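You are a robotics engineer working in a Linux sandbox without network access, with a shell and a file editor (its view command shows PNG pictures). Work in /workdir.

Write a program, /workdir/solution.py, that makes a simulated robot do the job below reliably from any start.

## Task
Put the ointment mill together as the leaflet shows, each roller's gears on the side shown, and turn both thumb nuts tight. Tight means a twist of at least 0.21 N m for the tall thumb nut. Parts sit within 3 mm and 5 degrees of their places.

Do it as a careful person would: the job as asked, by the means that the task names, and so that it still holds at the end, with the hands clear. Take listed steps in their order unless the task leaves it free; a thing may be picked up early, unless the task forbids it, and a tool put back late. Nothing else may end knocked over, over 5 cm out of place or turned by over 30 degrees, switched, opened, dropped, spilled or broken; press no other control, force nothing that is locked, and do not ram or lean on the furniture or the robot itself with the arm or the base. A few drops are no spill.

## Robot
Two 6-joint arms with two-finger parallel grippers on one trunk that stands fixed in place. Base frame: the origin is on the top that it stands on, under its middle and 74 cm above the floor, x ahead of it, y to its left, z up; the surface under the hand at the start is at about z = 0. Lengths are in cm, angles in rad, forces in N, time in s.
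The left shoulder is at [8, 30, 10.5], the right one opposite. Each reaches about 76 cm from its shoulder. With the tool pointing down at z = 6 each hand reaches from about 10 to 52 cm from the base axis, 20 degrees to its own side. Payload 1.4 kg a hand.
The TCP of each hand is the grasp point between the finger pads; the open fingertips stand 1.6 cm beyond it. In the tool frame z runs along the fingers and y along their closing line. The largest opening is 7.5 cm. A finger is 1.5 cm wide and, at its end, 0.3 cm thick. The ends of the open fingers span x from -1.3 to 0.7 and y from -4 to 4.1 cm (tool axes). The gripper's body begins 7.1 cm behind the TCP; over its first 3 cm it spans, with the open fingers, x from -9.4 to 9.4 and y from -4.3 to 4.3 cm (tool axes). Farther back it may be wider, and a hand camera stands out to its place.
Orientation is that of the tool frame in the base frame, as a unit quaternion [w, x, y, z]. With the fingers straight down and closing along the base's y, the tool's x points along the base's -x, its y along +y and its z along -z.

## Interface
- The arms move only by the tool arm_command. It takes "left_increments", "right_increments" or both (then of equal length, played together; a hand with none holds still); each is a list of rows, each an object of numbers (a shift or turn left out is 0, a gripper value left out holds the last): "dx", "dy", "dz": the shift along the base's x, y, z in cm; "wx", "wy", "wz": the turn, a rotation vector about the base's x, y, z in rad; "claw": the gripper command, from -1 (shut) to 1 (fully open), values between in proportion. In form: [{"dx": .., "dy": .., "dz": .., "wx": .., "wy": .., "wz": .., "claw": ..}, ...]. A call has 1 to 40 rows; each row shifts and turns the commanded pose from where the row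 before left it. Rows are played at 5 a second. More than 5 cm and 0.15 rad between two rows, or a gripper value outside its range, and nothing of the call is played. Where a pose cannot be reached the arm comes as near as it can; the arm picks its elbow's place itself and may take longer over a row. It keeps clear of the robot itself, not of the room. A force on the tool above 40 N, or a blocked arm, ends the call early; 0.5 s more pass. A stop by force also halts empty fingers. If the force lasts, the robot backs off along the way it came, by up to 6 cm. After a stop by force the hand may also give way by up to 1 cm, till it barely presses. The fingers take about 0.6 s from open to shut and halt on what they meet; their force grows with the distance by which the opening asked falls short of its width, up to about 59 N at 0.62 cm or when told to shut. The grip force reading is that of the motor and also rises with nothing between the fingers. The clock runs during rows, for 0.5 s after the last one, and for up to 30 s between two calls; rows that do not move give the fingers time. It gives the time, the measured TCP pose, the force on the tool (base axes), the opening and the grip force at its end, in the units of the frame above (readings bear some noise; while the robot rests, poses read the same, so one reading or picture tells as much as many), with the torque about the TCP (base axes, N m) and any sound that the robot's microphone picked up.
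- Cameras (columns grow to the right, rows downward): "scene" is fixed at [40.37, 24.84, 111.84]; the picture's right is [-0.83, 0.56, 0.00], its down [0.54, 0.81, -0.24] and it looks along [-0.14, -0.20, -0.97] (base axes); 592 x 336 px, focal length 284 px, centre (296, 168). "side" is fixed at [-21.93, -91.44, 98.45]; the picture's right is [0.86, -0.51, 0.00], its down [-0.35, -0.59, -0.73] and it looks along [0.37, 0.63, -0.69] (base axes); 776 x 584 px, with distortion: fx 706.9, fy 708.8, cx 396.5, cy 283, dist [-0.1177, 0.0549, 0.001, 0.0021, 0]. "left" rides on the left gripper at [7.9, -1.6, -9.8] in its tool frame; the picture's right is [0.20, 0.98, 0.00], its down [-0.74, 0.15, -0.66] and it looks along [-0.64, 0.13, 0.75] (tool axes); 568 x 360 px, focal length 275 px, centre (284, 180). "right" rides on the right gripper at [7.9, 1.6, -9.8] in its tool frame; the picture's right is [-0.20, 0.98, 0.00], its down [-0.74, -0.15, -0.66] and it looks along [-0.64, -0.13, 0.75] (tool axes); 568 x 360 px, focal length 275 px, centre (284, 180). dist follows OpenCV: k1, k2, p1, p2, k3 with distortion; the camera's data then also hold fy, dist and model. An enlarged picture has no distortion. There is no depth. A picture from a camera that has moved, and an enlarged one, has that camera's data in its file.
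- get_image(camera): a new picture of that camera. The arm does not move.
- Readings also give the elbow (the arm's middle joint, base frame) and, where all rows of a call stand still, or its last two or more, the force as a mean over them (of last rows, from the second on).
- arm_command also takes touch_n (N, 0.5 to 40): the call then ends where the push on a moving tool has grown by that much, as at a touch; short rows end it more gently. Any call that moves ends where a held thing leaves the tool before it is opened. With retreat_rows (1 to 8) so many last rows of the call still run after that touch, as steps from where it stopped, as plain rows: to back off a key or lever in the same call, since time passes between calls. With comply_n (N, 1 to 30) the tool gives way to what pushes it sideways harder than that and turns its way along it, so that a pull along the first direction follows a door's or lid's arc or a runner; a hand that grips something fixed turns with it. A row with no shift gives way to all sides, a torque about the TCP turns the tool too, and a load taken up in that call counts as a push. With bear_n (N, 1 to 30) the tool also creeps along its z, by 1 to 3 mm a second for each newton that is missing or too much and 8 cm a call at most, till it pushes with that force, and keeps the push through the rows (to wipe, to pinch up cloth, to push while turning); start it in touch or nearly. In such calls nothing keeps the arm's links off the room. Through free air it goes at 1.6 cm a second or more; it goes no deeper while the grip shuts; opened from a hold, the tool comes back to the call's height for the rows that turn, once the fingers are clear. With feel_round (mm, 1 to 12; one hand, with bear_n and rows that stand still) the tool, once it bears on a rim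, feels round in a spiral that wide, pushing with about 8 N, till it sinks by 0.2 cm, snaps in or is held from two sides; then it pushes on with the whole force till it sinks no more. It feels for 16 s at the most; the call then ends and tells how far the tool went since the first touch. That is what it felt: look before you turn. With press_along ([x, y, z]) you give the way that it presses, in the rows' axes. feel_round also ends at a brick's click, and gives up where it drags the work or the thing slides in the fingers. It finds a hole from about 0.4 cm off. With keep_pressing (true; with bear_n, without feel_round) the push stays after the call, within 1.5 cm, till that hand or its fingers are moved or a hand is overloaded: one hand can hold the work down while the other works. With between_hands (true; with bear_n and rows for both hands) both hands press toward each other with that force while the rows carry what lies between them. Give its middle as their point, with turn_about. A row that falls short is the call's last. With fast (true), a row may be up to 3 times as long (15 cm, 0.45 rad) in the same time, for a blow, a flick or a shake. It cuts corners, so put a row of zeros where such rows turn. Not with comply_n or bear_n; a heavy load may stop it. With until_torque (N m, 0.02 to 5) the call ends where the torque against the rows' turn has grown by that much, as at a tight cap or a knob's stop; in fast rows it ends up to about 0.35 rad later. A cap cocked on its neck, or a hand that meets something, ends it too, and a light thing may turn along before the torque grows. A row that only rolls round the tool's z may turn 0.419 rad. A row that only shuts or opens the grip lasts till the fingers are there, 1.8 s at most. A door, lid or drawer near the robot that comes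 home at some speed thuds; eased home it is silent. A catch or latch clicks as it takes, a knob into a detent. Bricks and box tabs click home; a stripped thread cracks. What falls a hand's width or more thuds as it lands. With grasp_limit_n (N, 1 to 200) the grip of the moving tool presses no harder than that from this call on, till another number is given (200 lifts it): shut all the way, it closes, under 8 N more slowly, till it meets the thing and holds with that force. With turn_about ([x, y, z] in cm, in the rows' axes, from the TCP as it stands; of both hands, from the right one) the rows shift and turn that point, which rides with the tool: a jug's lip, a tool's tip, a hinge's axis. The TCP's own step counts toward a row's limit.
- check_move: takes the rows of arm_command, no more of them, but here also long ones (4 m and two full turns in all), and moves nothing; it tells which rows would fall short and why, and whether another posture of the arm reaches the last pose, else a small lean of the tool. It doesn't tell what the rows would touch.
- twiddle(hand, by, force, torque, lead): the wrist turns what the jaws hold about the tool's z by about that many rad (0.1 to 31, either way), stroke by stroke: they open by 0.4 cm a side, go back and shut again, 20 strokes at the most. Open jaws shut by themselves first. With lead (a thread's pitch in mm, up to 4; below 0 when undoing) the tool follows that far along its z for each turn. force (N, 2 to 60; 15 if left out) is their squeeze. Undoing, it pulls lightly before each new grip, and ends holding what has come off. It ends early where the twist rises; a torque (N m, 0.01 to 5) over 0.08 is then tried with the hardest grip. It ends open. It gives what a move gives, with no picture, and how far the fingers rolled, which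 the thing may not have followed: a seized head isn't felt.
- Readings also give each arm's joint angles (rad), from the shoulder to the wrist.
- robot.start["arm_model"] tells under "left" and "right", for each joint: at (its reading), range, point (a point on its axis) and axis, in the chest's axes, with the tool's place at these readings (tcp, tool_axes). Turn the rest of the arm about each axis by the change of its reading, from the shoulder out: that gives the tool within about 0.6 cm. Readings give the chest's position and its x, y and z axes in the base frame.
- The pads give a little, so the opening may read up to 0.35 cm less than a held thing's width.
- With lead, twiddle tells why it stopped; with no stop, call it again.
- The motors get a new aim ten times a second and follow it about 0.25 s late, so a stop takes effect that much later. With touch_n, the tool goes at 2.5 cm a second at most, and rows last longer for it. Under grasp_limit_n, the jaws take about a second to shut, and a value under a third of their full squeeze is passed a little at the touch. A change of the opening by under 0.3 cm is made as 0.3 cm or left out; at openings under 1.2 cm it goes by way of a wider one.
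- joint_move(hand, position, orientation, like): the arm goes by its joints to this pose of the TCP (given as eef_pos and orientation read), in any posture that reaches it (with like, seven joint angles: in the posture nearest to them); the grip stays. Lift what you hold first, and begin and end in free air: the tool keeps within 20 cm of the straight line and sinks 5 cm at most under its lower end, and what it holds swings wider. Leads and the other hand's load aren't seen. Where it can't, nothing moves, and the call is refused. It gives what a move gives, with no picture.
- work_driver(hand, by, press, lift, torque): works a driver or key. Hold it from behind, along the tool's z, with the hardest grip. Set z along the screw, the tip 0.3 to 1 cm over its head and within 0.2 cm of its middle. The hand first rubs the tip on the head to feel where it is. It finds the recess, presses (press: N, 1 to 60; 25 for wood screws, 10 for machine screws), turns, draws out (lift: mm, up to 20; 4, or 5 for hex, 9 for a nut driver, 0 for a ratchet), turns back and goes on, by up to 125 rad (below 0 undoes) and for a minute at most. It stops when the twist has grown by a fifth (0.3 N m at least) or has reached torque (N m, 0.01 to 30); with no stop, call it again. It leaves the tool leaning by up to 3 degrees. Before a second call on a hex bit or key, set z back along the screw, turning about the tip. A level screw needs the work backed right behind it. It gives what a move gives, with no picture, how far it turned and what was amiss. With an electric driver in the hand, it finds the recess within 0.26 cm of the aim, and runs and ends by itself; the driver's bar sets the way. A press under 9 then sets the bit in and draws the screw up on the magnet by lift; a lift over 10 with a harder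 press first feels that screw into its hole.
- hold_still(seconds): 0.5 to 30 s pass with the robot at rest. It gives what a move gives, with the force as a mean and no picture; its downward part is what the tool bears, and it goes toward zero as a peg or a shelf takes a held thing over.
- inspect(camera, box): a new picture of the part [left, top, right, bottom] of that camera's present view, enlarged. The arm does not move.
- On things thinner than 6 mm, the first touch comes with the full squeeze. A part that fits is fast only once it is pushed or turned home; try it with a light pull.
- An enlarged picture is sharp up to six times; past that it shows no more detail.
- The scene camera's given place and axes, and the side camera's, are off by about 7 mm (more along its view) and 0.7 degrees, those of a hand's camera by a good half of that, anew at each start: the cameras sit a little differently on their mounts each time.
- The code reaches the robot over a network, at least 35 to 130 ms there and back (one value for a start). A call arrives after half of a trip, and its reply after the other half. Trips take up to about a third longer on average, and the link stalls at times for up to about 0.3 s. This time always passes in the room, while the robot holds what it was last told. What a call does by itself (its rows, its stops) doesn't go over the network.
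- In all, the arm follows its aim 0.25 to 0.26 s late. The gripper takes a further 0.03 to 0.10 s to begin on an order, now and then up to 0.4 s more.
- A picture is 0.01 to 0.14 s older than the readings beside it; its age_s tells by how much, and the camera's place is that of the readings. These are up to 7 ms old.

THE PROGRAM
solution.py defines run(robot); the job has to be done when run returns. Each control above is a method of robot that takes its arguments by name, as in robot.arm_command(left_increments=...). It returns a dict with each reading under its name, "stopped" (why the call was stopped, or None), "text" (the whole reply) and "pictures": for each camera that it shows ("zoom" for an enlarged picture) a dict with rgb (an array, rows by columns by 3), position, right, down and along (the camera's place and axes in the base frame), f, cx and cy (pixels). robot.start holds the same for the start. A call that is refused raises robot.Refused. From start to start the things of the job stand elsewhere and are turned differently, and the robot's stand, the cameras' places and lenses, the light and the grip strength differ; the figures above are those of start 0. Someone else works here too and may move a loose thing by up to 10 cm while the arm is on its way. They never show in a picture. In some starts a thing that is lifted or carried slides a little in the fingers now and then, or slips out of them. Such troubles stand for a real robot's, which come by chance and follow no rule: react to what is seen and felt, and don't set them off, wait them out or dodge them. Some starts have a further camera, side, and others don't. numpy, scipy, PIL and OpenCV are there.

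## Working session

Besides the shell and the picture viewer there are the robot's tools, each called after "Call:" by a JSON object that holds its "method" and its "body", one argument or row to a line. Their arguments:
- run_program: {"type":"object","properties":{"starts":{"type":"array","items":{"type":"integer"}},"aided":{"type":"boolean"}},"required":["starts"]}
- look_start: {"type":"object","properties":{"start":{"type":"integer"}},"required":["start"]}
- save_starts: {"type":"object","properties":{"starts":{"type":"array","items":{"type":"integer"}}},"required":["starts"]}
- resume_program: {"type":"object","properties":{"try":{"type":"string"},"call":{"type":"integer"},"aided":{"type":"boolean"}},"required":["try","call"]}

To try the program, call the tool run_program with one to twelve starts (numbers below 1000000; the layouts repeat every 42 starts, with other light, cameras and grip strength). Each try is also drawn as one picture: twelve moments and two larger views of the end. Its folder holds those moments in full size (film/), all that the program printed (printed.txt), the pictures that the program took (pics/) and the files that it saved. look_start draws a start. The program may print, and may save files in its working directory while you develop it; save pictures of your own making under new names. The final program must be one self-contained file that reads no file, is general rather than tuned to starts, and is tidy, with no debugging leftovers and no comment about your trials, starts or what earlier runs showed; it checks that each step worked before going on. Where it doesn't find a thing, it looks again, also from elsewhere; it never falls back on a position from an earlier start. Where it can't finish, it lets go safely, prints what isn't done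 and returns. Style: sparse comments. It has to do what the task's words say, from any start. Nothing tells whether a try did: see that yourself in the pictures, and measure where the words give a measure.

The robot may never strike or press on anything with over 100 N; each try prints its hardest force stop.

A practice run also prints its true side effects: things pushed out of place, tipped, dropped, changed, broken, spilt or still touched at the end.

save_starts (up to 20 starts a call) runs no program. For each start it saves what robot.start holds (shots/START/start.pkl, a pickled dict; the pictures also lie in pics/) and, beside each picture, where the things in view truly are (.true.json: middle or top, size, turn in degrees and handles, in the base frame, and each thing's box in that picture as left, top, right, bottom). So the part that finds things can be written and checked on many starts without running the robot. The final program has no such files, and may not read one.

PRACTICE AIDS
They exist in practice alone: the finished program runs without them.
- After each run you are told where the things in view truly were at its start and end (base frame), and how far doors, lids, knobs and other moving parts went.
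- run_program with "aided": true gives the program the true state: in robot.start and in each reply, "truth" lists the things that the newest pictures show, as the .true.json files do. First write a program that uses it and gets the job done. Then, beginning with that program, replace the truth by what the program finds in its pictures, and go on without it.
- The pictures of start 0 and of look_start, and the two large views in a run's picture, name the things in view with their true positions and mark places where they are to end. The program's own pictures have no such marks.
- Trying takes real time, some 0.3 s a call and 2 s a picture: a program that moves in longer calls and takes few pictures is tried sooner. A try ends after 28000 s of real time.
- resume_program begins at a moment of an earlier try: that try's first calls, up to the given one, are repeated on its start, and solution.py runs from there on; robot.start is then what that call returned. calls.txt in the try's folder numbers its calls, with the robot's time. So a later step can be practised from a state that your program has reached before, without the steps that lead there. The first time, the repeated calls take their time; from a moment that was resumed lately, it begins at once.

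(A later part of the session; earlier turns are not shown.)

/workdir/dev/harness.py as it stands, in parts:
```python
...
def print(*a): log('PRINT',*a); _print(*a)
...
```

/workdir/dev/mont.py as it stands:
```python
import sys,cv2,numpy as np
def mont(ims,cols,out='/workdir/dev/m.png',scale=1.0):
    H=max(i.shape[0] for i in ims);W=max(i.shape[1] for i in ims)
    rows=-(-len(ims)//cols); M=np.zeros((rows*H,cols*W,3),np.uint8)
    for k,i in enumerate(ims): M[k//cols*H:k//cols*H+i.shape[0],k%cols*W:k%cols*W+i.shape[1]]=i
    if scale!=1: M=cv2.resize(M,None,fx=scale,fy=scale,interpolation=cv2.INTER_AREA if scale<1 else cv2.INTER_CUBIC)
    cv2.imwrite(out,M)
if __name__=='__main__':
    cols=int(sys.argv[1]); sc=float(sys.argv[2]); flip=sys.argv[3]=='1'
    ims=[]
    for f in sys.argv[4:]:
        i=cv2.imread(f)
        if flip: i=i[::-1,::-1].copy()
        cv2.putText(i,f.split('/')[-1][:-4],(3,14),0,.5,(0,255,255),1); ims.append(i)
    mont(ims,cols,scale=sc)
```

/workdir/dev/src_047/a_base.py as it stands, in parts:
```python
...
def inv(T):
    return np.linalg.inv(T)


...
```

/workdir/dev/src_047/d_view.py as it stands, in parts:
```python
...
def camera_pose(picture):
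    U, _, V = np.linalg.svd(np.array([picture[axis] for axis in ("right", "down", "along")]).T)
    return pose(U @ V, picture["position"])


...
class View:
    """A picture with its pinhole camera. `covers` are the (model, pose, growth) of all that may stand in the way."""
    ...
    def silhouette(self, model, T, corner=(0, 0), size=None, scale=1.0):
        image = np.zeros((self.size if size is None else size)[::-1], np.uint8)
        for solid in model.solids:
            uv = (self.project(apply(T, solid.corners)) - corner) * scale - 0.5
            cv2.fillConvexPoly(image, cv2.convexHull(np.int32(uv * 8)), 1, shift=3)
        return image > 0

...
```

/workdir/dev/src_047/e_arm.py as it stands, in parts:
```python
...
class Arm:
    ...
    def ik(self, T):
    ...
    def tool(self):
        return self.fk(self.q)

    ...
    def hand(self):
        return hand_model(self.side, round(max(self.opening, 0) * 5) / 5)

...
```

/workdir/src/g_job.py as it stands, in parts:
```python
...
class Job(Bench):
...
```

```bash
cd /workdir/runs/047_start407/pics && python /workdir/dev/mont.py 4 0.6 1 $(ls *_right.png *_left.png | sort -n | awk -F_ '$1>1480 && $1<2100' | awk 'NR%4==1' | head -24); cat /workdir/dev/x2.py; cat /workdir/dev/harness.py
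```

```text
def main(robot,b):
    if b is None:
        b=Job(robot); b.done=CFG.get('first',0); b.persist(b.prepare)
    for seat in SEATS[b.done:]:
        b.tried.clear(); b.placed.clear(); b.arms[0].rest(); checkpoint(b,b.done)
        b.persist(b.install,seat)
        b.done+=1
    for arm in b.arms: b.stand(arm)
    log('DONE')
# ================================================================ dev harness
import pickle as _pk, time as _tm, os as _os, glob as _gl, json as _js, traceback as _tb
np.set_printoptions(precision=2,suppress=True,linewidth=200)
_L=open('log.txt','w'); _S=dict(clock=0,calls=0,n=0,truth={},wr=[],bench=None)
CFG=globals().get('CFG',{})
def log(*a): _L.write(f"{_S['clock']:.0f}#{_S['calls']} "+' '.join(' '.join(map(str,a)).split()).replace('[ ','[')+'\n'); _L.flush()
_print=print
def print(*a): log('PRINT',*a); _print(*a)
class _Proxy:
    def __init__(s,r): s._r=r; s.start=r.start; s.Refused=r.Refused
    def __getattr__(s,k):
        f=getattr(s._r,k)
        def g(**kw):
            r=f(**kw); _S['calls']+=1; _S['clock']=r.get('clock',_S['clock']); _S['reply']=r
            if r.get('truth'): _S['truth']=r['truth']
            if r.get('stopped'): log('STOPPED',r['stopped'])
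            for key in r:
                if key not in('stopped','text','taken','truth','pictures','clock') and not key.startswith(('left_','right_','chest')) and not key.startswith('stop') and 'joints allow' not in key and 'times;' not in key: log('KEY',key,r[key])
            return r
        return g
def _wrap(cls,name):
    def deco(f):
        old=getattr(cls,name,None)
        if old: setattr(cls,name,lambda s,*a,**k:f(old,s,*a,**k))
    return deco
def _name(model): return next((k.name for k in (FRAME,RACK,LEAFLET,*LOOSE) if k.model is model),'?')
def _dots(im,view,model,T,covers,k=1,good=(0,255,0)):
    P,uv,n=view.edges(model,T,covers)
    if len(P)<1: return 0
    o,w=view.steps(uv,n,3); ok=((abs(o)<1.2)&(w>.3)).any(1)
    for q,g in zip(uv,ok): cv2.circle(im,tuple(int(v) for v in (q*k-.5)*16),12,good if g else (0,0,255),-1,cv2.LINE_AA,4)
    return len(P)
def _fit(old,s,model,prior,spread,covers=(),*a,**k):
    _S['depth']=_S.get('depth',0)+1
    try: T,share,_=found=old(s,model,prior,spread,covers,*a,**k)
    finally: _S['depth']-=1
    if type(s) is View and not _S['depth']:
        if not hasattr(s,'im'): _S['n']+=1; s.no=_S['n']; s.fits=[]; s.im=((cv2.resize(s.rgb[...,::-1],None,fx=1.5,fy=1.5,interpolation=cv2.INTER_CUBIC)/255)**.7*255).astype(np.uint8)
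        n=_dots(s.im,s,model,T,covers,1.5,(0,255,0) if model is FRAME.model else (255,255,0)); cv2.imwrite(f'v{s.no:03d}.jpg',s.im[::-1,::-1])
        m=shift(*apply(prior,model.middle)); d=gap(m,T@inv(prior)@m); kind=next((k for k in LOOSE if k.model is model),None)
        log(f'  fit v{s.no} {_name(model)} q{share*100:.0f} n{n}',f'p{s.painted(kind,T,covers)*100:.0f}' if kind else '',d[:3],np.round(d[3:]*1e3).astype(int))
        if hasattr(s,'info'):
            C=inv(s.camera); s.fits.append(dict(name=_name(model),prior=C@prior,T=C@T,share=share,covers=[(_name(m),C@X,g) for m,X,g in covers]))
            _pk.dump(dict(s.info,fits=s.fits,png=cv2.imencode('.png',s.rgb)[1],camera=s.camera,colour=s.table_colour),open(f'v{s.no:03d}.pkl','wb'))
    return found
_wrap(View,'fit')(_fit); _wrap(View,'best_fit')(_fit)
@_wrap(Bench,'look')
def _f(old,s,arm,*a,**k):
    v=old(s,arm,*a,**k); v.info=dict(side=arm.side,opening=arm.opening,mount=arm.mount,read=arm.read,truth=_S['truth'],frame=s.frame.T,load=arm.load and arm.load.kind.name); return v
@_wrap(Arm,'trim')
def _f(old,s,goal,points,*a,**k):
    e=lambda:(apply(s.tool,points)-apply(goal,points)).mean(0); e0=e(); n=old(s,goal,points,*a,**k); log('  trim',k,e0,'->',e(),n); return n
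@_wrap(Arm,'follow')
def _f(old,s,path,*a,**k):
    old(s,path,*a,**k); log('  follow',s.name[0],len(path),s.tool[:3,3].round(1),'err',(s.tool-s.fk(path[-1]))[:3,3],np.round((s.q-path[-1])*1e3).astype(int),'w',s.opening)
@_wrap(Arm,'play')
def _f(old,s,aims,*a,**k):
    import sys; b=s.read; a0=s.aim; who=sys._getframe(2).f_code.co_name; loc=sys._getframe(2).f_locals
    try: return old(s,aims,*a,**k)
    finally: _S['wr'].append(dict(t=_S['clock'],arm=s.name,who=who,before=b,aim0=a0,aims=np.array(aims)[-12:],after=s.read,sag=s.sag(s.q),M=s.moment,load=s.load and s.load.kind.name,w=s.load and s.load.kind.weight,hold=s.hold,step=loc.get('step')))
def _yaw(T): return np.degrees(np.arctan2(T[1,0],T[0,0]))
def _cmp(b):
    out=[]
    for t in b.things:
        key={'red roller':'red g','yellow roller':'yellow','green roller':'green'}.get(t.kind.name,t.kind.name)
        tr=[u for u in b.robot.start.get('truth',[]) if key in u['name']]; c=apply(t.T,t.model.middle)
        if tr: u=min(tr,key=lambda u:norm(c-u['centre'])); out.append(f"{key}{(c-u['centre'])[:2].round(1)}{(_yaw(t.T)-u['yaw']+45)%90-45:.0f}")
        else: out.append(f'{key}@{c[:2].round(1)}{_yaw(t.T):.0f}')
    return ' '.join(out)
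@_wrap(Bench,'identify')
def _f(old,s,plan,*a,**k):
    t0=_tm.process_time(); r=old(s,plan,*a,**k); im=plan.rgb[...,::-1].copy(); _S['n']+=1
    _pk.dump((plan.eye,cv2.imencode('.png',plan.rgb)[1],np.packbits(plan.seen),plan.table_colour),open(f"plan{_S['n']:03d}.pkl",'wb'))
    for t in s.things: _dots(im,plan,t.model,t.T,())
    cv2.imwrite(f"v{_S['n']:03d}.jpg",im); log('identify v%d'%_S['n'],f'{_tm.process_time()-t0:.0f}s missing',[k.name for k in r],_cmp(s)); return r
@_wrap(Bench,'route')
def _f(old,s,*a,**k):
    t0=_tm.process_time()
    try: return old(s,*a,**k)
    finally:
        if _tm.process_time()-t0>1: log('  route time',round(_tm.process_time()-t0,1))
@_wrap(Bench,'calibrate')
def _f(old,s):
    m=[a.mount for a in s.arms]; old(s)
    for a,x in zip(s.arms,m): log('calib',np.round(a.offset*1e3),gap(x,a.mount)*[1,1,1,1e3,1e3,1e3])
    log(_cmp(s))
def _key(kind): return {'red roller':'red g','yellow roller':'yellow','green roller':'green'}.get(kind.name,kind.name)
def _true(b,kind,T):
    """truth of the thing (relative to the frame) and the error of T against it"""
    tr=[u for u in _S['truth'] if _key(kind) in u['name']]; fr=[u for u in [*_S['truth'],*b.robot.start.get('truth',[])] if 'frame' in u['name']]
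    if not tr or not fr: return ''
    c=apply(T,kind.model.middle)-b.frame.T[:3,3]; o=np.array(fr[0]['centre'])*(1,1,0); u=min(tr,key=lambda u:norm(c+o-u['centre']))
    return f"TRUE {(u['centre']-o).round(1)} yaw {u['yaw']:.0f} tilt {u.get('tilt')} mine-true {(c+o-u['centre']).round(1)} myaw {_yaw(T):.0f} frame {fr[0]['centre'][:2]} {fr[0]['yaw']:.0f}"
@_wrap(Job,'next_move')
def _f(old,s,thing,*a,**k):
    r=old(s,thing,*a,**k); log('MOVE',thing.kind.name,r[0].name,'grip',r[1][:3,3].round(1),r[1][:3,2],'from',thing.T[:3,3].round(1),'tilt',round(np.degrees(np.arccos(min(1,thing.T[2,2])))),'to',r[2].args[-1][:3,3].round(1),round(r[2].args[-1][2,2],2),getattr(r[2].func,'__name__','fit')); return r
@_wrap(Job,'grips')
def _f(old,s,arm,thing,*a,**k):
    r=old(s,arm,thing,*a,**k)
    if len(a)<3 or a[2]<.1: log('  grips',arm.name,np.flatnonzero(np.isfinite(r[0]))[:12])
    return r
@_wrap(Bench,'inspect_load')
def _f(old,s,arm,*a,**k):
    r=old(s,arm,*a,**k); log('  load',(inv(s.frame.T)@arm.tool@arm.hold)[:3,3],_true(s,arm.load.kind,arm.tool@arm.hold),'F',np.round(_S['reply'].get(arm.name+'_ft_force',0))); return r
@_wrap(Job,'check')
def _f(old,s,arm,thing,*a,**k):
    n=_S['n']
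    try: return old(s,arm,thing,*a,**k)
    finally: log('CHECK',thing.kind.name,thing.fitted,'looks',_S['n']-n,_true(s,thing.kind,thing.T))
@_wrap(Arm,'claw')
def _f(old,s,*a,**k):
    T=s.tool; old(s,*a,**k); log('  claw',a,s.opening,(s.tool-T)[:3,3])
@_wrap(Arm,'dip')
def _f(old,s,d,*a,**k):
    T=s.tool; old(s,d,*a,**k); log('  dip',round(d,2),(s.tool-T)[:3,3])
@_wrap(Arm,'jiggle')
def _f(old,s,m,*a,**k):
    T=s.tool; old(s,m,*a,**k); log('  jiggle',np.round(a,2),(s.tool-T)[:3,3],np.round(m*1e3).astype(int))
@_wrap(Job,'withstands')
def _f(old,s,arm,nut):
    c=_S['calls']; r=old(s,arm,nut); log('TWIST',r,_S['calls']-c,arm.moment[2],'z %.2f'%nut.T[2,3],_true(s,NUT,nut.T)[:32]); return r
@_wrap(Bench,'hunt')
def _f(old,s,thing):
    arm=s.arms[int(apply(thing.T,thing.model.middle)[1]<0)]; T0=thing.T; t0=_tm.process_time(); n=_S['n']; _S['hunt']=[]
    try: old(s,thing)
    finally:
        _S['depth']=0; V=_S.pop('hunt')
        _pk.dump(dict(kind=thing.kind.name,T0=T0,T=thing.T,known=[(t.kind.name,t.T) for t in s.known],truth=_S['truth'],side=arm.side,opening=arm.opening,
            views=[(cv2.imencode('.png',v.rgb)[1],v.camera,v.table_colour,[(_name(m),X,g) for m,X,g in c]) for v,c in V]),open(f'hunt{n:03d}.pkl','wb'))
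        for v,c in V: v.fit(thing.model,thing.T,[.01]*3+[.001]*3,c)
        log('HUNT',n,thing.kind.name,thing in s.things,f'{_tm.process_time()-t0:.0f}s tilt',round(np.degrees(np.arccos(np.clip(thing.T[2,2],-1,1)))),_true(s,thing.kind,thing.T))
@_wrap(View,'mute')
def _f(old,s,kind,covers): _S['depth']=1; _S['hunt'].append((s,covers)); old(s,kind,covers)
@_wrap(Job,'measure')
def _f(old,s,*a,**k): _S['found']=old(s,*a,**k); return _S['found']
def _exc(old,s,*a,**k):
    try: return old(s,*a,**k)
    except Trouble: raise
    except Exception: log('EXC',[f'{f.name}:{f.lineno}' for f in _tb.extract_tb(__import__('sys').exc_info()[2]) if f.name not in('_f','<lambda>','_exc')],_tb.format_exc().splitlines()[-1]); raise
for _n in('install','prepare','regroup'): _wrap(Job,_n)(_exc)
@_wrap(Plan,'refit')
def _f(old,s,model,T,reach,*a):
    r=old(s,model,T,reach,*a)
    if reach>1: log('FRAMEFIT',gap(T,r.T),r.share)
    return r
Trouble.__init__=lambda s,m:(Exception.__init__(s,m),log('TROUBLE',m))[0]
class _P(_pk.Pickler):
    def persistent_id(s,o):
        for k,v in _NAMED.items():
            if o is v: return k
        if isinstance(o,type) and globals().get(o.__name__) is o: return 'cls:'+o.__name__
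class _U(_pk.Unpickler):
    def persistent_load(s,k): return globals()[k[4:]] if k.startswith('cls:') else _NAMED[k]
_NAMED={k:v for k,v in globals().items() if isinstance(v,Kind)}
_NAMED.update({k+'.m':v.model for k,v in list(_NAMED.items())})
def checkpoint(b,tag):
    keep={k:vars(b.plan).pop(k) for k in('colours','image','slopes','table') if k in vars(b.plan)}
    _P(open(f"ck_{_S['clock']}.pkl",'wb')).dump((b,b.robot.start,_S['calls'],_S['n'],_S['reply'].get('left_eef_pos'),_S['reply'].get('right_eef_pos'))); vars(b.plan).update(keep)
    log('CHECKPOINT',tag,f'cpu {_tm.process_time():.0f}')
_run=globals().get('run')
def run(robot):
    r=_NAMED['robot']=_Proxy(robot); b=None
    if robot.start.get('clock',1)>0:
        c=robot.start['clock']
        for f in sorted(_gl.glob('/workdir/runs/*/ck_*.pkl'),key=lambda f:abs(float(f.split('ck_')[1][:-4])-c)):
            b,r.start,_S['calls'],_S['n'],pl,pr=_U(open(f,'rb')).load()
            if norm(np.r_[pl,pr]-np.r_[robot.start['left_eef_pos'],robot.start['right_eef_pos']])<.5: break
        log('resumed',f,c); _S['clock']=c; _S['reply']=robot.start
    try: main(r,b)
    except BaseException: log('EXC',[f'{f.name}:{f.lineno}' for f in _tb.extract_tb(__import__('sys').exc_info()[2]) if f.name not in('_f','<lambda>')],_tb.format_exc().splitlines()[-1]); _print(_tb.format_exc()[-100:])
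    finally:
        _pk.dump(_S['wr'],open('wr.pkl','wb')); log('END cpu',round(_tm.process_time()),'rss',__import__('resource').getrusage(0).ru_maxrss//1000)
```

View /workdir/dev/m.png

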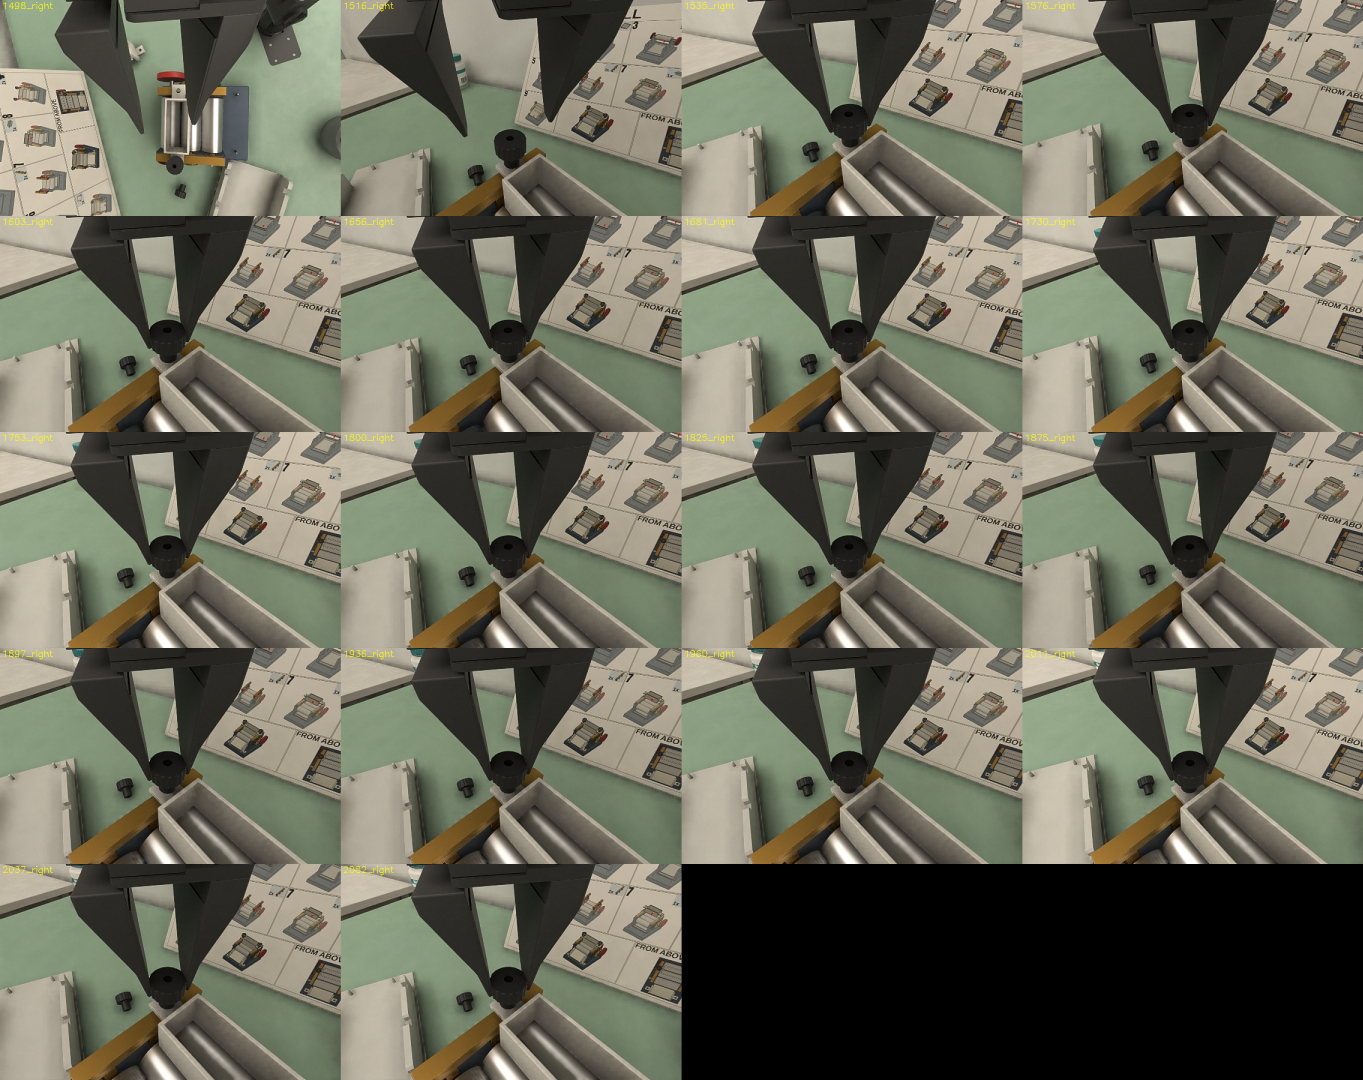

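```bash
cd /workdir && cat src/d_view.py src/a_base.py; cat runs/047_start407/pics/605_left.json; ls runs/047_start407/pics | grep png | sort -n | head -230 | tr '\n' ' '
```

```text
# ---------------------------------------------------------------- pictures

Match = collections.namedtuple("Match", "T share count")


def camera_pose(picture):
    U, _, V = np.linalg.svd(np.array([picture[axis] for axis in ("right", "down", "along")]).T)
    return pose(U @ V, picture["position"])


def grown(mask, pixels):
    kernel = cv2.getStructuringElement(cv2.MORPH_ELLIPSE, (2 * pixels + 1,) * 2)
    return cv2.dilate(mask.astype(np.uint8), kernel) > 0


class View:
    """A picture with its pinhole camera. `covers` are the (model, pose, growth) of all that may stand in the way."""

    def __init__(self, rgb, camera, f, centre):
        self.rgb, self.camera, self.f, self.centre = np.ascontiguousarray(rgb), camera, f, np.array(centre)
        self.size = np.array(rgb.shape[1::-1])
        self.seen, self.fingers = np.ones(rgb.shape[:2], bool), np.zeros(rgb.shape[:2], bool)
        self.table_colour = None

    @property
    def eye(self):
        return self.camera[:3, 3]

    def project(self, P):
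        P = apply(inv(self.camera), P)
        return np.clip(P[..., :2] / np.maximum(P[..., 2:], 0.01) * self.f + self.centre, -2e4, 2e4)

    def ground(self, uv, z=0.0):
        """Where the rays of these pixels reach the height z."""
        ray = np.insert((uv - self.centre) / self.f, 2, 1, axis=-1) @ self.camera[:3, :3].T
        return self.eye + ray * (z - self.eye[2]) / np.minimum(ray[..., 2:], -0.05)

    def at(self, image, uv):
        u, v = np.moveaxis(np.clip(uv, 0, self.size - 1).astype(int), -1, 0)
        return image[v, u]

    def shows(self, P, covers=()):
        uv = self.project(P)
        shown = ((uv > 3) & (uv < self.size - 3)).all(1) & self.at(self.seen, uv)
        for model, T, growth in covers:
            back = inv(T)
            shown[shown] = ~model.hides(apply(back, self.eye), apply(back, P[shown]), growth)
        return shown

    def silhouette(self, model, T, corner=(0, 0), size=None, scale=1.0):
        image = np.zeros((self.size if size is None else size)[::-1], np.uint8)
        for solid in model.solids:
            uv = (self.project(apply(T, solid.corners)) - corner) * scale - 0.5
            cv2.fillConvexPoly(image, cv2.convexHull(np.int32(uv * 8)), 1, shift=3)
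        return image > 0

    def colours(self):
        """Masks of the colours, told by how they differ from the table's."""
        smooth = cv2.GaussianBlur(self.rgb.astype(np.float32), (0, 0), 1.2)
        r, g, b = np.moveaxis(np.log((smooth + 6) / np.float32(self.table_colour + 6)), -1, 0)
        u, v, dark = r - g, b - g, r + g + b < -1.8
        bare = (np.hypot(u, v) < 0.075) & ~dark
        pale = (np.hypot(u - 0.13, v - 0.09) < 0.12) & ~bare
        return dict(bare=bare, pale=pale, black=grown(~grown(~(pale & dark), 2), 5) & dark, blue=(v - u > 0.13) & (v > 0.12),
                    yellow=(v < -0.25) & (u > 0.12), red=(u > 0.43) & (v > -0.25), green=u < -0.2)

    def image(self):
        """The picture in units of its own grain."""
        image = cv2.GaussianBlur(np.sqrt(self.rgb + np.float32(10)), (0, 0), 0.7)
        steps = norm(image[::4, 2::4] - image[::4, :-2:4], axis=2)[self.seen[::4, 2::4]]
        return image / max(float(np.percentile(steps, 40)), 0.06)

    def slopes(self):
        """The direction of the edges at each pixel, as a complex number of twice the angle."""
        smooth = cv2.GaussianBlur(self.image, (0, 0), 2.2)
        gx, gy = cv2.Sobel(smooth, -1, 1, 0), cv2.Sobel(smooth, -1, 0, 1)
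        xx, xy, yy = (gx * gx).sum(2), (gx * gy).sum(2), (gy * gy).sum(2)
        return (xx - yy + 2j * xy) / (xx + yy + 30)

    def mute(self, kind, covers):
        """Keeps searches off the edges that the covers account for, and off those far from the kind's colour."""
        uv = np.int32(np.vstack([self.edges(model, T, covers)[1] for model, T, _ in covers]))
        known = np.zeros_like(self.seen)
        known[uv[:, 1], uv[:, 0]] = True
        coloured = grown(self.colours[kind.colour], 6) | (kind not in (BAR, NUT))
        self.slopes *= ~grown(known, 3) & ~grown(self.fingers, 5) & coloured

    def edges(self, model, T, covers=(), every=1):
        """The model's visible edge points, their pixels and their normals in the picture."""
        P, t = model.outline(apply(inv(T), self.eye), every)
        shown = self.shows(apply(T, P), covers)
        P, ahead = apply(T, P[shown]), apply(T, (P + 0.01 * t)[shown])
        uv = self.project(P)
        return P, uv, unit(self.project(ahead) - uv)[:, ::-1] * (1, -1)

    def steps(self, uv, normals, reach):
        """Offsets and weights of the steps in colour along the normals."""
        s = np.arange(-reach - 2, reach + 3)
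        lines = uv[:, None] + s[:, None] * normals[:, None] - 0.5
        profile = sum(cv2.remap(self.image, np.float32(lines + k * normals[:, None, ::-1] * (1, -1)), None, cv2.INTER_LINEAR,
                                borderMode=cv2.BORDER_REPLICATE) for k in (-2, 0, 2)) / 3
        rise = norm(profile[:, 2:] - profile[:, :-2], axis=2)
        a, b, c = rise[:, :-2], rise[:, 1:-1], rise[:, 2:]
        offsets = s[2:-2] + np.clip(0.5 * (a - c) / np.minimum(a - 2 * b + c, -1e-6), -0.5, 0.5)
        return offsets, ((b >= a) & (b > c)) * np.clip(1 - 1.3 / np.maximum(b, 1), 0, 1)

    def fit(self, model, prior, spread, covers=(), start=None, pivot=None, reaches=(10, 7, 4, 3, 3)):
        """Lays the model's edges on the picture's. The prior is off by about `spread`, in the pivot's axes.

        Gives the pose, the share of the visible edge points that were found, and their count."""
        pivot = shift(*apply(prior, model.middle)) if pivot is None else pivot
        T, share = prior if start is None else start, 0.0
        stiffness = np.diag(np.array(spread) ** -2.0)
        for reach in reaches:
            P, uv, normals = self.edges(model, T, covers)
            if len(P) < 12:
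                return Match(T, 0.0, len(P))
            offsets, strengths = self.steps(uv, normals, reach)
            moved = T @ inv(prior) @ pivot
            C, axes = apply(inv(self.camera), P), (inv(self.camera) @ moved)[:3, :3]
            slope = np.c_[normals, -(normals * C[:, :2]).sum(1) / C[:, 2]] * self.f / C[:, 2:] @ axes
            J, d, pull = np.c_[slope, np.cross(apply(inv(moved), P), slope)], np.zeros(6), stiffness @ gap(moved, pivot)
            for width in reach * np.array([0.5, 0.4, 0.3, 0.3]):
                near = strengths * np.exp(-0.5 * ((offsets - (J @ d)[:, None]) / width) ** 2)
                best = near.argmax(1)[:, None]
                weights = near.max(1) / (2 * width) ** 2 * min(1, 200 / len(P))
                d = np.linalg.solve(J.T * weights @ J + stiffness,
                                    J.T * weights @ np.take_along_axis(offsets, best, 1)[:, 0] + pull)
            T = moved @ nudge(d) @ inv(moved) @ T
            hits = np.exp(-0.5 * (offsets - (J @ d)[:, None]) ** 2) * np.minimum(strengths / 0.6, 1)
            share = hits.max(1).sum() / (len(P) + 4)
        return Match(T, share, len(P))

    def best_fit(self, model, prior, spread, covers, starts, pivot=None, rounds=5, scatter=0.3, kind=None):
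        """The best fit from these starts, and from others strewn round the best so far. With a kind, its colour counts."""
        pivot = shift(*apply(prior, model.middle)) if pivot is None else pivot
        if kind:
            field = np.where(self.colours[kind.colour], 1.0, -1.0) * ~self.fingers
            field /= self.silhouette(kind.painted, prior).sum() + 2000

        def merit(found):
            colour = field[self.silhouette(kind.painted, found.T)].sum() if kind else 0
            return found.share + colour - 0.01 * ((gap(pivot, found.T @ inv(prior) @ pivot) / spread) ** 2).sum()

        best = max((self.fit(model, prior, spread, covers, start, pivot) for start in starts), key=merit)
        sizes = np.minimum(np.multiply(spread, 0.6), scatter * np.repeat((1, 0.1), 3)) * np.linspace(1.4, 0.4, rounds)[:, None]
        for d in rng.normal(0, sizes):
            start = pivot @ nudge(d) @ inv(pivot) @ best.T
            best = max(best, self.fit(model, prior, spread, covers, start, pivot, (7, 5, 4, 3, 3)), key=merit)
        return best

    def search(self, model, poses, reach, covers=()):
        """These poses, best first, each shifted across the picture by up to the reach to where its edges suit."""
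        found = [(-1.0, poses[0])]
        for T in poses:
            P, uv, normals = self.edges(model, T, covers, 1 + len(model.p) // 700)
            if len(P) >= 12:
                per_cm = self.f / apply(inv(self.camera), P)[:, 2].mean()
                span = np.arange(-round(reach * per_cm / 3), round(reach * per_cm / 3) + 1) * 3
                moves = np.stack(np.meshgrid(span, span), -1).reshape(-1, 2)
                scores = (self.at(self.slopes, uv + moves[:, None]) @ (normals @ (1, -1j)) ** 2).real / len(P)
                move = self.camera[:3, :2] @ moves[scores.argmax()] / per_cm
                found.append((scores.max(), shift(*move) @ T))
        return [T for _, T in sorted(found, key=lambda pair: -pair[0])][:len(poses)]

    def slide(self, model, poses, reach, covers):
        """The best two of a search, brought back along the line of sight to the level on which they stood."""
        guesses = np.array(self.search(model, poses, reach, covers)[:2])
        there = apply(guesses, model.middle)
        heights = there[:, 2] - lowest(model, guesses) + lowest(model, poses[0])
        return shift(*(self.ground(self.project(there), heights[:, None]) - there).T) @ guesses

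    def seek(self, kind, T, reach, covers):
        """The best fit of a thing that stands as at T, or about the reach aside."""
        model, spread = kind.model, (reach, reach, np.clip(0.27 * reach, 0.4, 0.8), 0.012, 0.012, 0.2)
        turned = about(apply(T, model.middle), rz(np.linspace(-0.06, 0.06, 7) * reach)) @ T
        guesses = np.vstack([self.slide(model, shift(z=level * reach) @ turned, reach, covers) for level in (0, -0.3, 0.3)])
        rough = self.best_fit(model, T, spread, covers, [T, *guesses], rounds=30, scatter=0.9, kind=kind).T
        return self.best_fit(model, T, spread, covers, rough @ shift(np.array([0, -4.2, 4.2])), rounds=10, kind=kind)

    def recognise(self, rests, kind, T, reach, covers):
        """Like seek, but the thing may also stand the other way round or rest in another of these ways."""
        def evidence(match):
            return (match.share - 0.4) * match.count + 0.5 * (self.paint(kind, match.T, covers) - 0.4).sum() * (kind in ROLLERS)

        def merit(match):
            return match.share + 0.08 * (match is found) - 10 / (match.count + 1) * (kind in (HOPPER, CHUTE))

        model, found = kind.model, self.seek(kind, T, reach, covers)
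        if kind in (BAR, CHUTE, *ROLLERS):
            found = max(found, self.seek(kind, T @ rz(PI), reach, covers), key=evidence)
        if len(rests) > 1 and lowest(model, T) < 1.5:
            turned = shift(*apply(T, model.middle)[:2], lowest(model, T)) @ rz(ALL_ROUND)
            ways = [turned @ shift(*-apply(rest, model.middle)[:2]) @ rest for rest in rests]
            rivals = [self.seek(kind, self.slide(model, poses, reach, covers)[0], reach, covers) for poses in ways]
            found = max(found, *rivals, key=merit)
        if len(rests) > 1 and kind is HOPPER:  # only its ears tell its top from its foot
            flipped = self.fit(model, found.T @ about(model.middle, ry(PI)), [0.3] * 3 + [0.012] * 3, covers, reaches=(4, 3, 3))
            found = max(found, flipped, key=lambda match: match.share + match.T[:3, 2] @ (0.02 * EZ + 0.005 * T[:3, 2]))
        if kind is BAR:
            ways = found.T @ rz(HALVES)
            found = found._replace(T=max(ways, key=lambda way: self.hole(way, covers) + 0.001 * way[:, 0] @ T[:, 0]))
        return found

    def paint(self, kind, T, covers=()):
        """For points strewn over the thing's visible painted side: whether they have its colour."""
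        P = apply(T, kind.painted.surface)
        return self.at(self.colours[kind.colour], self.project(P[self.shows(P, [*covers, (kind.model, T, 0)])]))

    def painted(self, kind, T, covers=()):
        return np.r_[self.paint(kind, T, covers), [0.6] * 5].mean()

    def hole(self, T, covers=()):
        """How plainly a bar at T shows its hole: below 0 where there is none, 0 where that cannot be seen."""
        line = apply(T, np.linspace((0.9, 0, 3.6), (3.3, 0, 3.6), 17))
        if unit(self.eye - line[8]) @ T[:3, 2] < 0.3 or not self.shows(line[5:12], covers).all():
            return 0.0
        red = self.at(self.rgb[..., 0], self.project(line[self.shows(line, covers)])) + 5.0
        return np.log(np.median(red) / red.min()) - 0.12


class Plan(View):
    """Pictures from one place, laid out on the table's plane."""
    CELL, FLAT = 0.13, (2, 2, 0.01, 0.002, 0.002, 0.2)

    def __init__(self, eye):
        size = np.int32(np.array([156, 78]) / self.CELL)
        super().__init__(np.zeros((*size[::-1], 3), np.uint8), shift(*eye) @ rz(-PI / 2) @ rx(PI), eye[2] / self.CELL,
                         (np.array([78, 76]) - eye[1::-1]) / self.CELL)
        self.seen[:] = False

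    def shade(self, parts, margin):
        return grown(np.any([self.seen & False] + [self.silhouette(model, T) for model, T, *_ in parts], axis=0), margin)

    def paste(self, view, wanted):
        corners = view.size * np.float32([(0.3, 0.3), (0.7, 0.3), (0.7, 0.7), (0.3, 0.7)])
        H = cv2.getPerspectiveTransform(np.float32(corners - 0.5), np.float32(self.project(view.ground(corners)) - 0.5))
        size = tuple(self.size.tolist())
        inside = wanted & (cv2.warpPerspective(np.uint8(view.seen) * 255, H, size) == 255)
        self.rgb[inside] = cv2.warpPerspective(view.rgb, H, size)[inside]
        self.seen |= inside
        for stale in ("colours", "image", "slopes", "table"):
            vars(self).pop(stale, None)

    def table(self):
        """The table's top, with all that stands on it."""
        _, labels, stats, _ = cv2.connectedComponentsWithStats(np.uint8(~grown(~(self.colours["bare"] & self.seen), 3)))
        large = np.r_[False, stats[1:, cv2.CC_STAT_AREA] > 3000]
        points = cv2.findNonZero(np.uint8(large[labels]))
        top = np.zeros(self.seen.shape, np.uint8)
        return top > 0 if points is None else cv2.fillConvexPoly(top, cv2.convexHull(points), 1) > 0

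    def guesses(self, kind, rests, taken):
        """Poses, best first, at which the thing's silhouette suits a patch of its colour."""
        free = self.seen & self.table & ~taken
        patches = np.uint8(self.colours[kind.colour] & free)
        _, _, stats, centres = cv2.connectedComponentsWithStats(cv2.morphologyEx(patches, cv2.MORPH_OPEN, np.ones((3, 3))))
        layers = [(kind.painted, self.colours[kind.colour])]
        if kind.painted is not kind.model:
            layers.append((kind.model, ~self.colours["bare"]))
        fields = [np.where(mask, np.float32(1), np.float32(-1)) * free for _, mask in layers]
        scale, found = min(1.0, 3.5 / kind.model.radius), []
        half = np.full(2, int(kind.model.radius * 1.5 / self.CELL * scale))
        for rest, label in itertools.product(rests, range(1, len(stats))):
            area, middle = stats[label, cv2.CC_STAT_AREA] * scale ** 2, apply(rest, kind.model.middle)
            place = self.ground(centres[label], middle[2])
            poses = shift(*place) @ rz(np.linspace(-0.3, 0.3, 13) if kind is LEAFLET else ALL_ROUND) @ shift(*-middle) @ rest
            corner = centres[label] - half / scale
            if area < 0.25 * self.silhouette(kind.painted, poses[0], corner, 2 * half, scale).sum():
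                continue
            M = np.c_[np.eye(2) * scale, 2 * half - centres[label] * scale]
            windows = [cv2.warpAffine(field, M, tuple((4 * half).tolist())) for field in fields]
            turned = []
            for T in poses:
                shapes = [np.float32(self.silhouette(model, T, corner, 2 * half, scale)) for model, _ in layers]
                suits = sum(cv2.matchTemplate(w, s, cv2.TM_CCORR) / (s.sum() + 1) for w, s in zip(windows, shapes))
                _, score, _, spot = cv2.minMaxLoc(suits / len(layers))
                there = self.ground(centres[label] + (spot - half) / scale, middle[2])
                score -= 0.5 * max(0, 1 - shapes[0].sum() / area) + 0.1 * (rest[2, 2] < 0.9)
                turned.append((score, shift(*there - place) @ T))
            scores = np.array([score for score, _ in turned])
            peaks = np.flatnonzero(scores >= np.max([np.roll(scores, k) for k in range(-3, 4)], axis=0))
            found += [turned[i] for i in sorted(peaks, key=lambda i: -scores[i])[:4]]
        return sorted(found, key=lambda guess: -guess[0])

    def refit(self, model, T, reach, covers):
        turned = about(apply(T, model.middle), rz(np.linspace(-0.12, 0.12, 7) * reach ** 0.5)) @ T
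        return self.best_fit(model, T, self.FLAT, covers, self.search(model, turned, reach, covers)[:3] + [T])

    def find(self, kind, rests, taken, covers, least):
        """The pose of a thing of this kind that rests on the table in one of these ways, or None."""
        def merit(entry):
            suits, found = entry
            return suits + found.share + 0.3 * (kind is LEAFLET or (kind in ROLLERS and found.share > 0.55))

        guesses = [(suits, T) for suits, T in self.guesses(kind, rests, taken) if 6 < T[0, 3] < 68 or kind is LEAFLET]
        rough = sorted(((suits, self.fit(kind.model, T, self.FLAT, covers)) for suits, T in guesses[:12]), key=merit)
        rough = [entry for entry in rough[:-3] if entry[1].T[2, 2] > 0.9 and len(rests) > 1][-1:] + rough[-3:]
        reach, floor = (5, 0.5) if kind is LEAFLET else (1, 0.75)
        fine = [(suits, self.refit(kind.model, found.T, reach, covers)) for suits, found in rough if suits + found.share > floor]
        fine = [entry for entry in fine if merit(entry) > least and (entry[1].share > 0.4 or kind is LEAFLET)]
        if fine:
            T = max(fine, key=merit)[1].T
            return max(T @ rz(HALVES), key=self.hole) if kind is BAR else T


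"""Assembles the ointment mill: pan, three rollers, two bars, hopper, two thumb nuts, chute."""
import collections
import contextlib
import functools
import itertools

import cv2
import numpy as np
from scipy.optimize import least_squares
from scipy.sparse.csgraph import dijkstra
from scipy.spatial import ConvexHull
from scipy.spatial.transform import Rotation

cv2.setNumThreads(1)
PI = np.pi
EZ = np.array([0.0, 0.0, 1.0])
BOTH = (1, -1)
norm = np.linalg.norm
rng = np.random.default_rng(0)


class Trouble(Exception):
    """A step did not work."""


# ---------------------------------------------------------------- poses (4 x 4, or stacks of them)

def turn(axis, angle):
    i, j = (axis + 1) % 3, (axis + 2) % 3
    T = np.zeros(np.shape(angle) + (4, 4))
    T[..., axis, axis] = T[..., 3, 3] = 1
    T[..., i, i] = T[..., j, j] = np.cos(angle)
    T[..., j, i] = np.sin(angle)
    T[..., i, j] = -T[..., j, i]
    return T


def rx(angle):
    return turn(0, angle)


def ry(angle):
    return turn(1, angle)


def rz(angle):
    return turn(2, angle)


def shift(x=0.0, y=0.0, z=0.0):
    T = np.zeros(np.broadcast(x, y, z).shape + (4, 4)) + np.eye(4)
    T[..., 0, 3], T[..., 1, 3], T[..., 2, 3] = x, y, z
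    return T


def pose(R, p=(0, 0, 0)):
    T = shift(*p)
    T[:3, :3] = R
    return T


def inv(T):
    return np.linalg.inv(T)


def apply(T, P):
    P = np.asarray(P, float)
    return P @ T[..., :3, :3].swapaxes(-1, -2) + (T[..., :3, 3] if P.ndim == 1 else T[..., None, :3, 3])


def unit(v):
    v = np.asarray(v, float)
    return v / np.maximum(norm(v, axis=-1, keepdims=True), 1e-12)


def rotvec(T):
    return Rotation.from_matrix(T[..., :3, :3]).as_rotvec()


def nudge(d):
    """The pose given by a shift d[:3] and a rotation vector d[3:]."""
    return pose(cv2.Rodrigues(np.array(d[3:], float))[0], d[:3])


def gap(A, B):
    """The nudge, in the axes of A, that leads from A to B."""
    D = inv(A) @ B
    return np.concatenate([D[..., :3, 3], rotvec(D)], -1)


def about(point, T):
    return shift(*point) @ T @ shift(*-np.asarray(point))


{"position": [41.56, 19.68, 18.0], "right": [0.9529, -0.0226, 0.3025], "down": [-0.1663, -0.8728, 0.4587], "along": [0.2537, -0.4874, -0.8355], "f": 275.0, "cx": 284.0, "cy": 180.0, "age_s": 0.047}000_left.png 000_right.png 000_scene.png 000_side.png 009_zoom.png 010_zoom.png 011_zoom.png 012_zoom.png 013_zoom.png 014_zoom.png 021_zoom.png 022_zoom.png 031_left.png 037_left.png 042_left.png 047_left.png 053_left.png 058_left.png 063_left.png 068_left.png 077_right.png 083_right.png 088_right.png 094_right.png 099_right.png 103_right.png 110_right.png 114_right.png 117_right.png 122_right.png 127_right.png 132_right.png 139_right.png 143_right.png 146_right.png 151_right.png 156_right.png 159_right.png 162_right.png 165_right.png 169_right.png 172_right.png 176_right.png 179_right.png 182_right.png 186_right.png 191_right.png 197_right.png 200_right.png 204_right.png 209_right.png 213_right.png 217_right.png 220_right.png 223_right.png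 226_right.png 230_right.png 240_left.png 243_left.png 246_left.png 251_left.png 256_left.png 259_left.png 262_left.png 265_left.png 268_left.png 271_left.png 275_left.png 279_left.png 290_right.png 293_right.png 296_right.png 301_right.png 306_right.png 309_right.png 312_right.png 315_right.png 318_right.png 321_right.png 325_right.png 332_right.png 335_right.png 338_right.png 345_right.png 349_right.png 352_right.png 355_right.png 358_right.png 361_right.png 366_right.png 372_right.png 375_right.png 378_right.png 385_right.png 389_right.png 394_right.png 400_right.png 404_right.png 407_right.png 413_right.png 420_zoom.png 421_zoom.png 422_zoom.png 423_zoom.png 424_zoom.png 425_zoom.png 432_right.png 435_right.png 438_right.png 443_right.png 448_right.png 451_right.png 454_right.png 457_right.png 460_right.png 463_right.png 467_right.png 473_right.png 477_right.png 480_right.png 485_right.png 492_zoom.png 493_zoom.png 494_zoom.png 495_zoom.png 496_zoom.png 497_zoom.png 503_right.png 507_right.png 510_right.png 515_right.png 519_right.png 522_right.png 525_right.png 528_right.png 531_right.png 535_right.png 538_right.png 541_right.png 544_right.png 548_right.png 553_right.png 561_left.png 567_left.png 570_left.png 573_left.png 579_left.png 583_left.png 588_left.png 594_left.png 597_left.png 600_left.png 605_left.png 610_left.png 613_left.png 626_left.png 637_left.png 643_left.png 647_left.png 650_left.png 653_left.png 656_left.png 671_left.png 686_left.png 695_left.png 705_left.png 708_left.png 712_left.png 715_left.png 718_left.png 731_left.png 742_left.png 756_left.png 769_left.png 772_left.png 775_left.png 778_left.png 782_left.png 794_left.png 802_left.png 812_left.png 822_left.png 825_left.png 829_left.png 832_left.png 835_left.png 847_left.png 860_left.png 873_left.png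 886_left.png 889_left.png 892_left.png 895_left.png 898_left.png 902_left.png 905_left.png 908_left.png 911_left.png 914_left.png 917_left.png 920_left.png 923_left.png 936_left.png 947_left.png 960_left.png 973_left.png 976_left.png 979_left.png 983_left.png 986_left.png 998_left.png 1010_left.png 1022_left.png 1033_left.png 1036_left.png 1040_left.png 1043_left.png 1046_left.png 1051_left.png 1056_left.png 1059_zoom.png 1060_zoom.png 1061_zoom.png 1062_zoom.png 1063_zoom.png 1064_zoom.png 1070_left.png 1073_left.png 1076_left.png 1084_left.png 
```

Call:
{"method": "save_starts", "body": {
  "starts": [407]
}}

```text
shots/407: start.pkl, pics/000_scene.true.json, pics/000_right.true.json, pics/000_left.true.json, pics/000_side.true.json
```

```bash
cd /workdir && cat shots/407/pics/000_scene.true.json | python -c "
import json,sys
d=json.load(sys.stdin)
for t in (d if isinstance(d,list) else d.get('things',d)): print({k:t[k] for k in t if k in('name','centre','yaw','tilt')})"
cat > dev/r407.py <<'EOF'
import sys,json,glob,pickle,numpy as np,cv2
exec(''.join(open(f).read() for f in sorted(glob.glob('/workdir/src/*.py'))))
np.set_printoptions(precision=2,suppress=True,linewidth=200)
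D='/workdir/runs/047_start407/pics/'
class R: start=pickle.load(open('/workdir/shots/407/start.pkl','rb'))
tr=json.load(open('/workdir/shots/407/pics/000_scene.true.json'))
tr=tr if isinstance(tr,list) else tr['things']
fr=[t for t in tr if 'frame' in t['name']][0]
b=Job(R); nominal={a.name:a.mount for a in b.arms}
def load(n):
    f=glob.glob(D+f'{n:03d}_[lr]*.png')[0]; name=f.split('_')[-1][:-4]; arm=[a for a in b.arms if a.name==name][0]
    j=json.load(open(f[:-3]+'json')); arm.read=arm.ik(arm.correction@camera_pose(j)@inv(nominal[name]))
    rgb=cv2.imread(f)[...,::-1]
    v=View(rgb,arm.tool@arm.mount,j['f'],(j['cx'],j['cy'])); v.fingers=v.silhouette(arm.hand[1],arm.tool)
    px=rgb.reshape(-1,3).astype(int); g=px[(px[:,1]>px[:,0]+12)&(px[:,1]>px[:,2]+12)]; v.table_colour=np.median(g,0) if len(g)>500 else np.array([120,150,115])
    return arm,v
EOF
cd runs/047_start407/pics; python /workdir/dev/mont.py 4 0.6 1 031_left.png 058_left.png 063_left.png 068_left.png 553_right.png 561_left.png 567_left.png 579_left.png 583_left.png 588_left.png 605_left.png 610_left.png 613_left.png 626_left.png 637_left.png 643_left.png
```

```text
{'name': 'drip pan', 'centre': [22.6, -31.5, 0.9], 'yaw': 87.0, 'tilt': 0}
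{'name': 'outlet chute', 'centre': [44.9, -33.7, 3.3], 'yaw': 8.0, 'tilt': 0}
{'name': 'feed hopper', 'centre': [16.1, -53.4, 1.9], 'yaw': -53.0, 'tilt': 0}
{'name': 'bearing bar', 'centre': [37.8, -50.0, 1.8], 'yaw': 5.0, 'tilt': 0}
{'name': 'bearing bar', 'centre': [45.9, -44.9, 1.8], 'yaw': -48.0, 'tilt': 0}
{'name': 'red geared roller', 'centre': [26.2, 8.1, 3.9], 'yaw': -34.0, 'tilt': 15}
{'name': 'yellow geared roller', 'centre': [29.6, 14.9, 3.9], 'yaw': -34.0, 'tilt': 15}
{'name': 'green geared roller', 'centre': [21.3, 2.4, 3.9], 'yaw': -34.0, 'tilt': 15}
{'name': 'tall thumb nut', 'centre': [43.0, 17.7, 1.5], 'yaw': 132.0, 'tilt': 0}
{'name': 'tall thumb nut', 'centre': [39.3, 31.9, 1.5], 'yaw': 103.0, 'tilt': 0}
{'name': 'ointment mill frame', 'centre': [30.4, -15.0, 7.2], 'yaw': -90.0, 'tilt': 0}
{'name': 'roller draining rack', 'centre': [26.8, 10.7, 2.3], 'yaw': -34.0, 'tilt': 0}
{'name': 'leaflet', 'centre': [66.6, -14.7, 13.3], 'yaw': -91.0, 'tilt': 0}
{'name': 'cream base tub', 'centre': [69.9, 45.0, 7.0], 'yaw': -78.0, 'tilt': 0}
```

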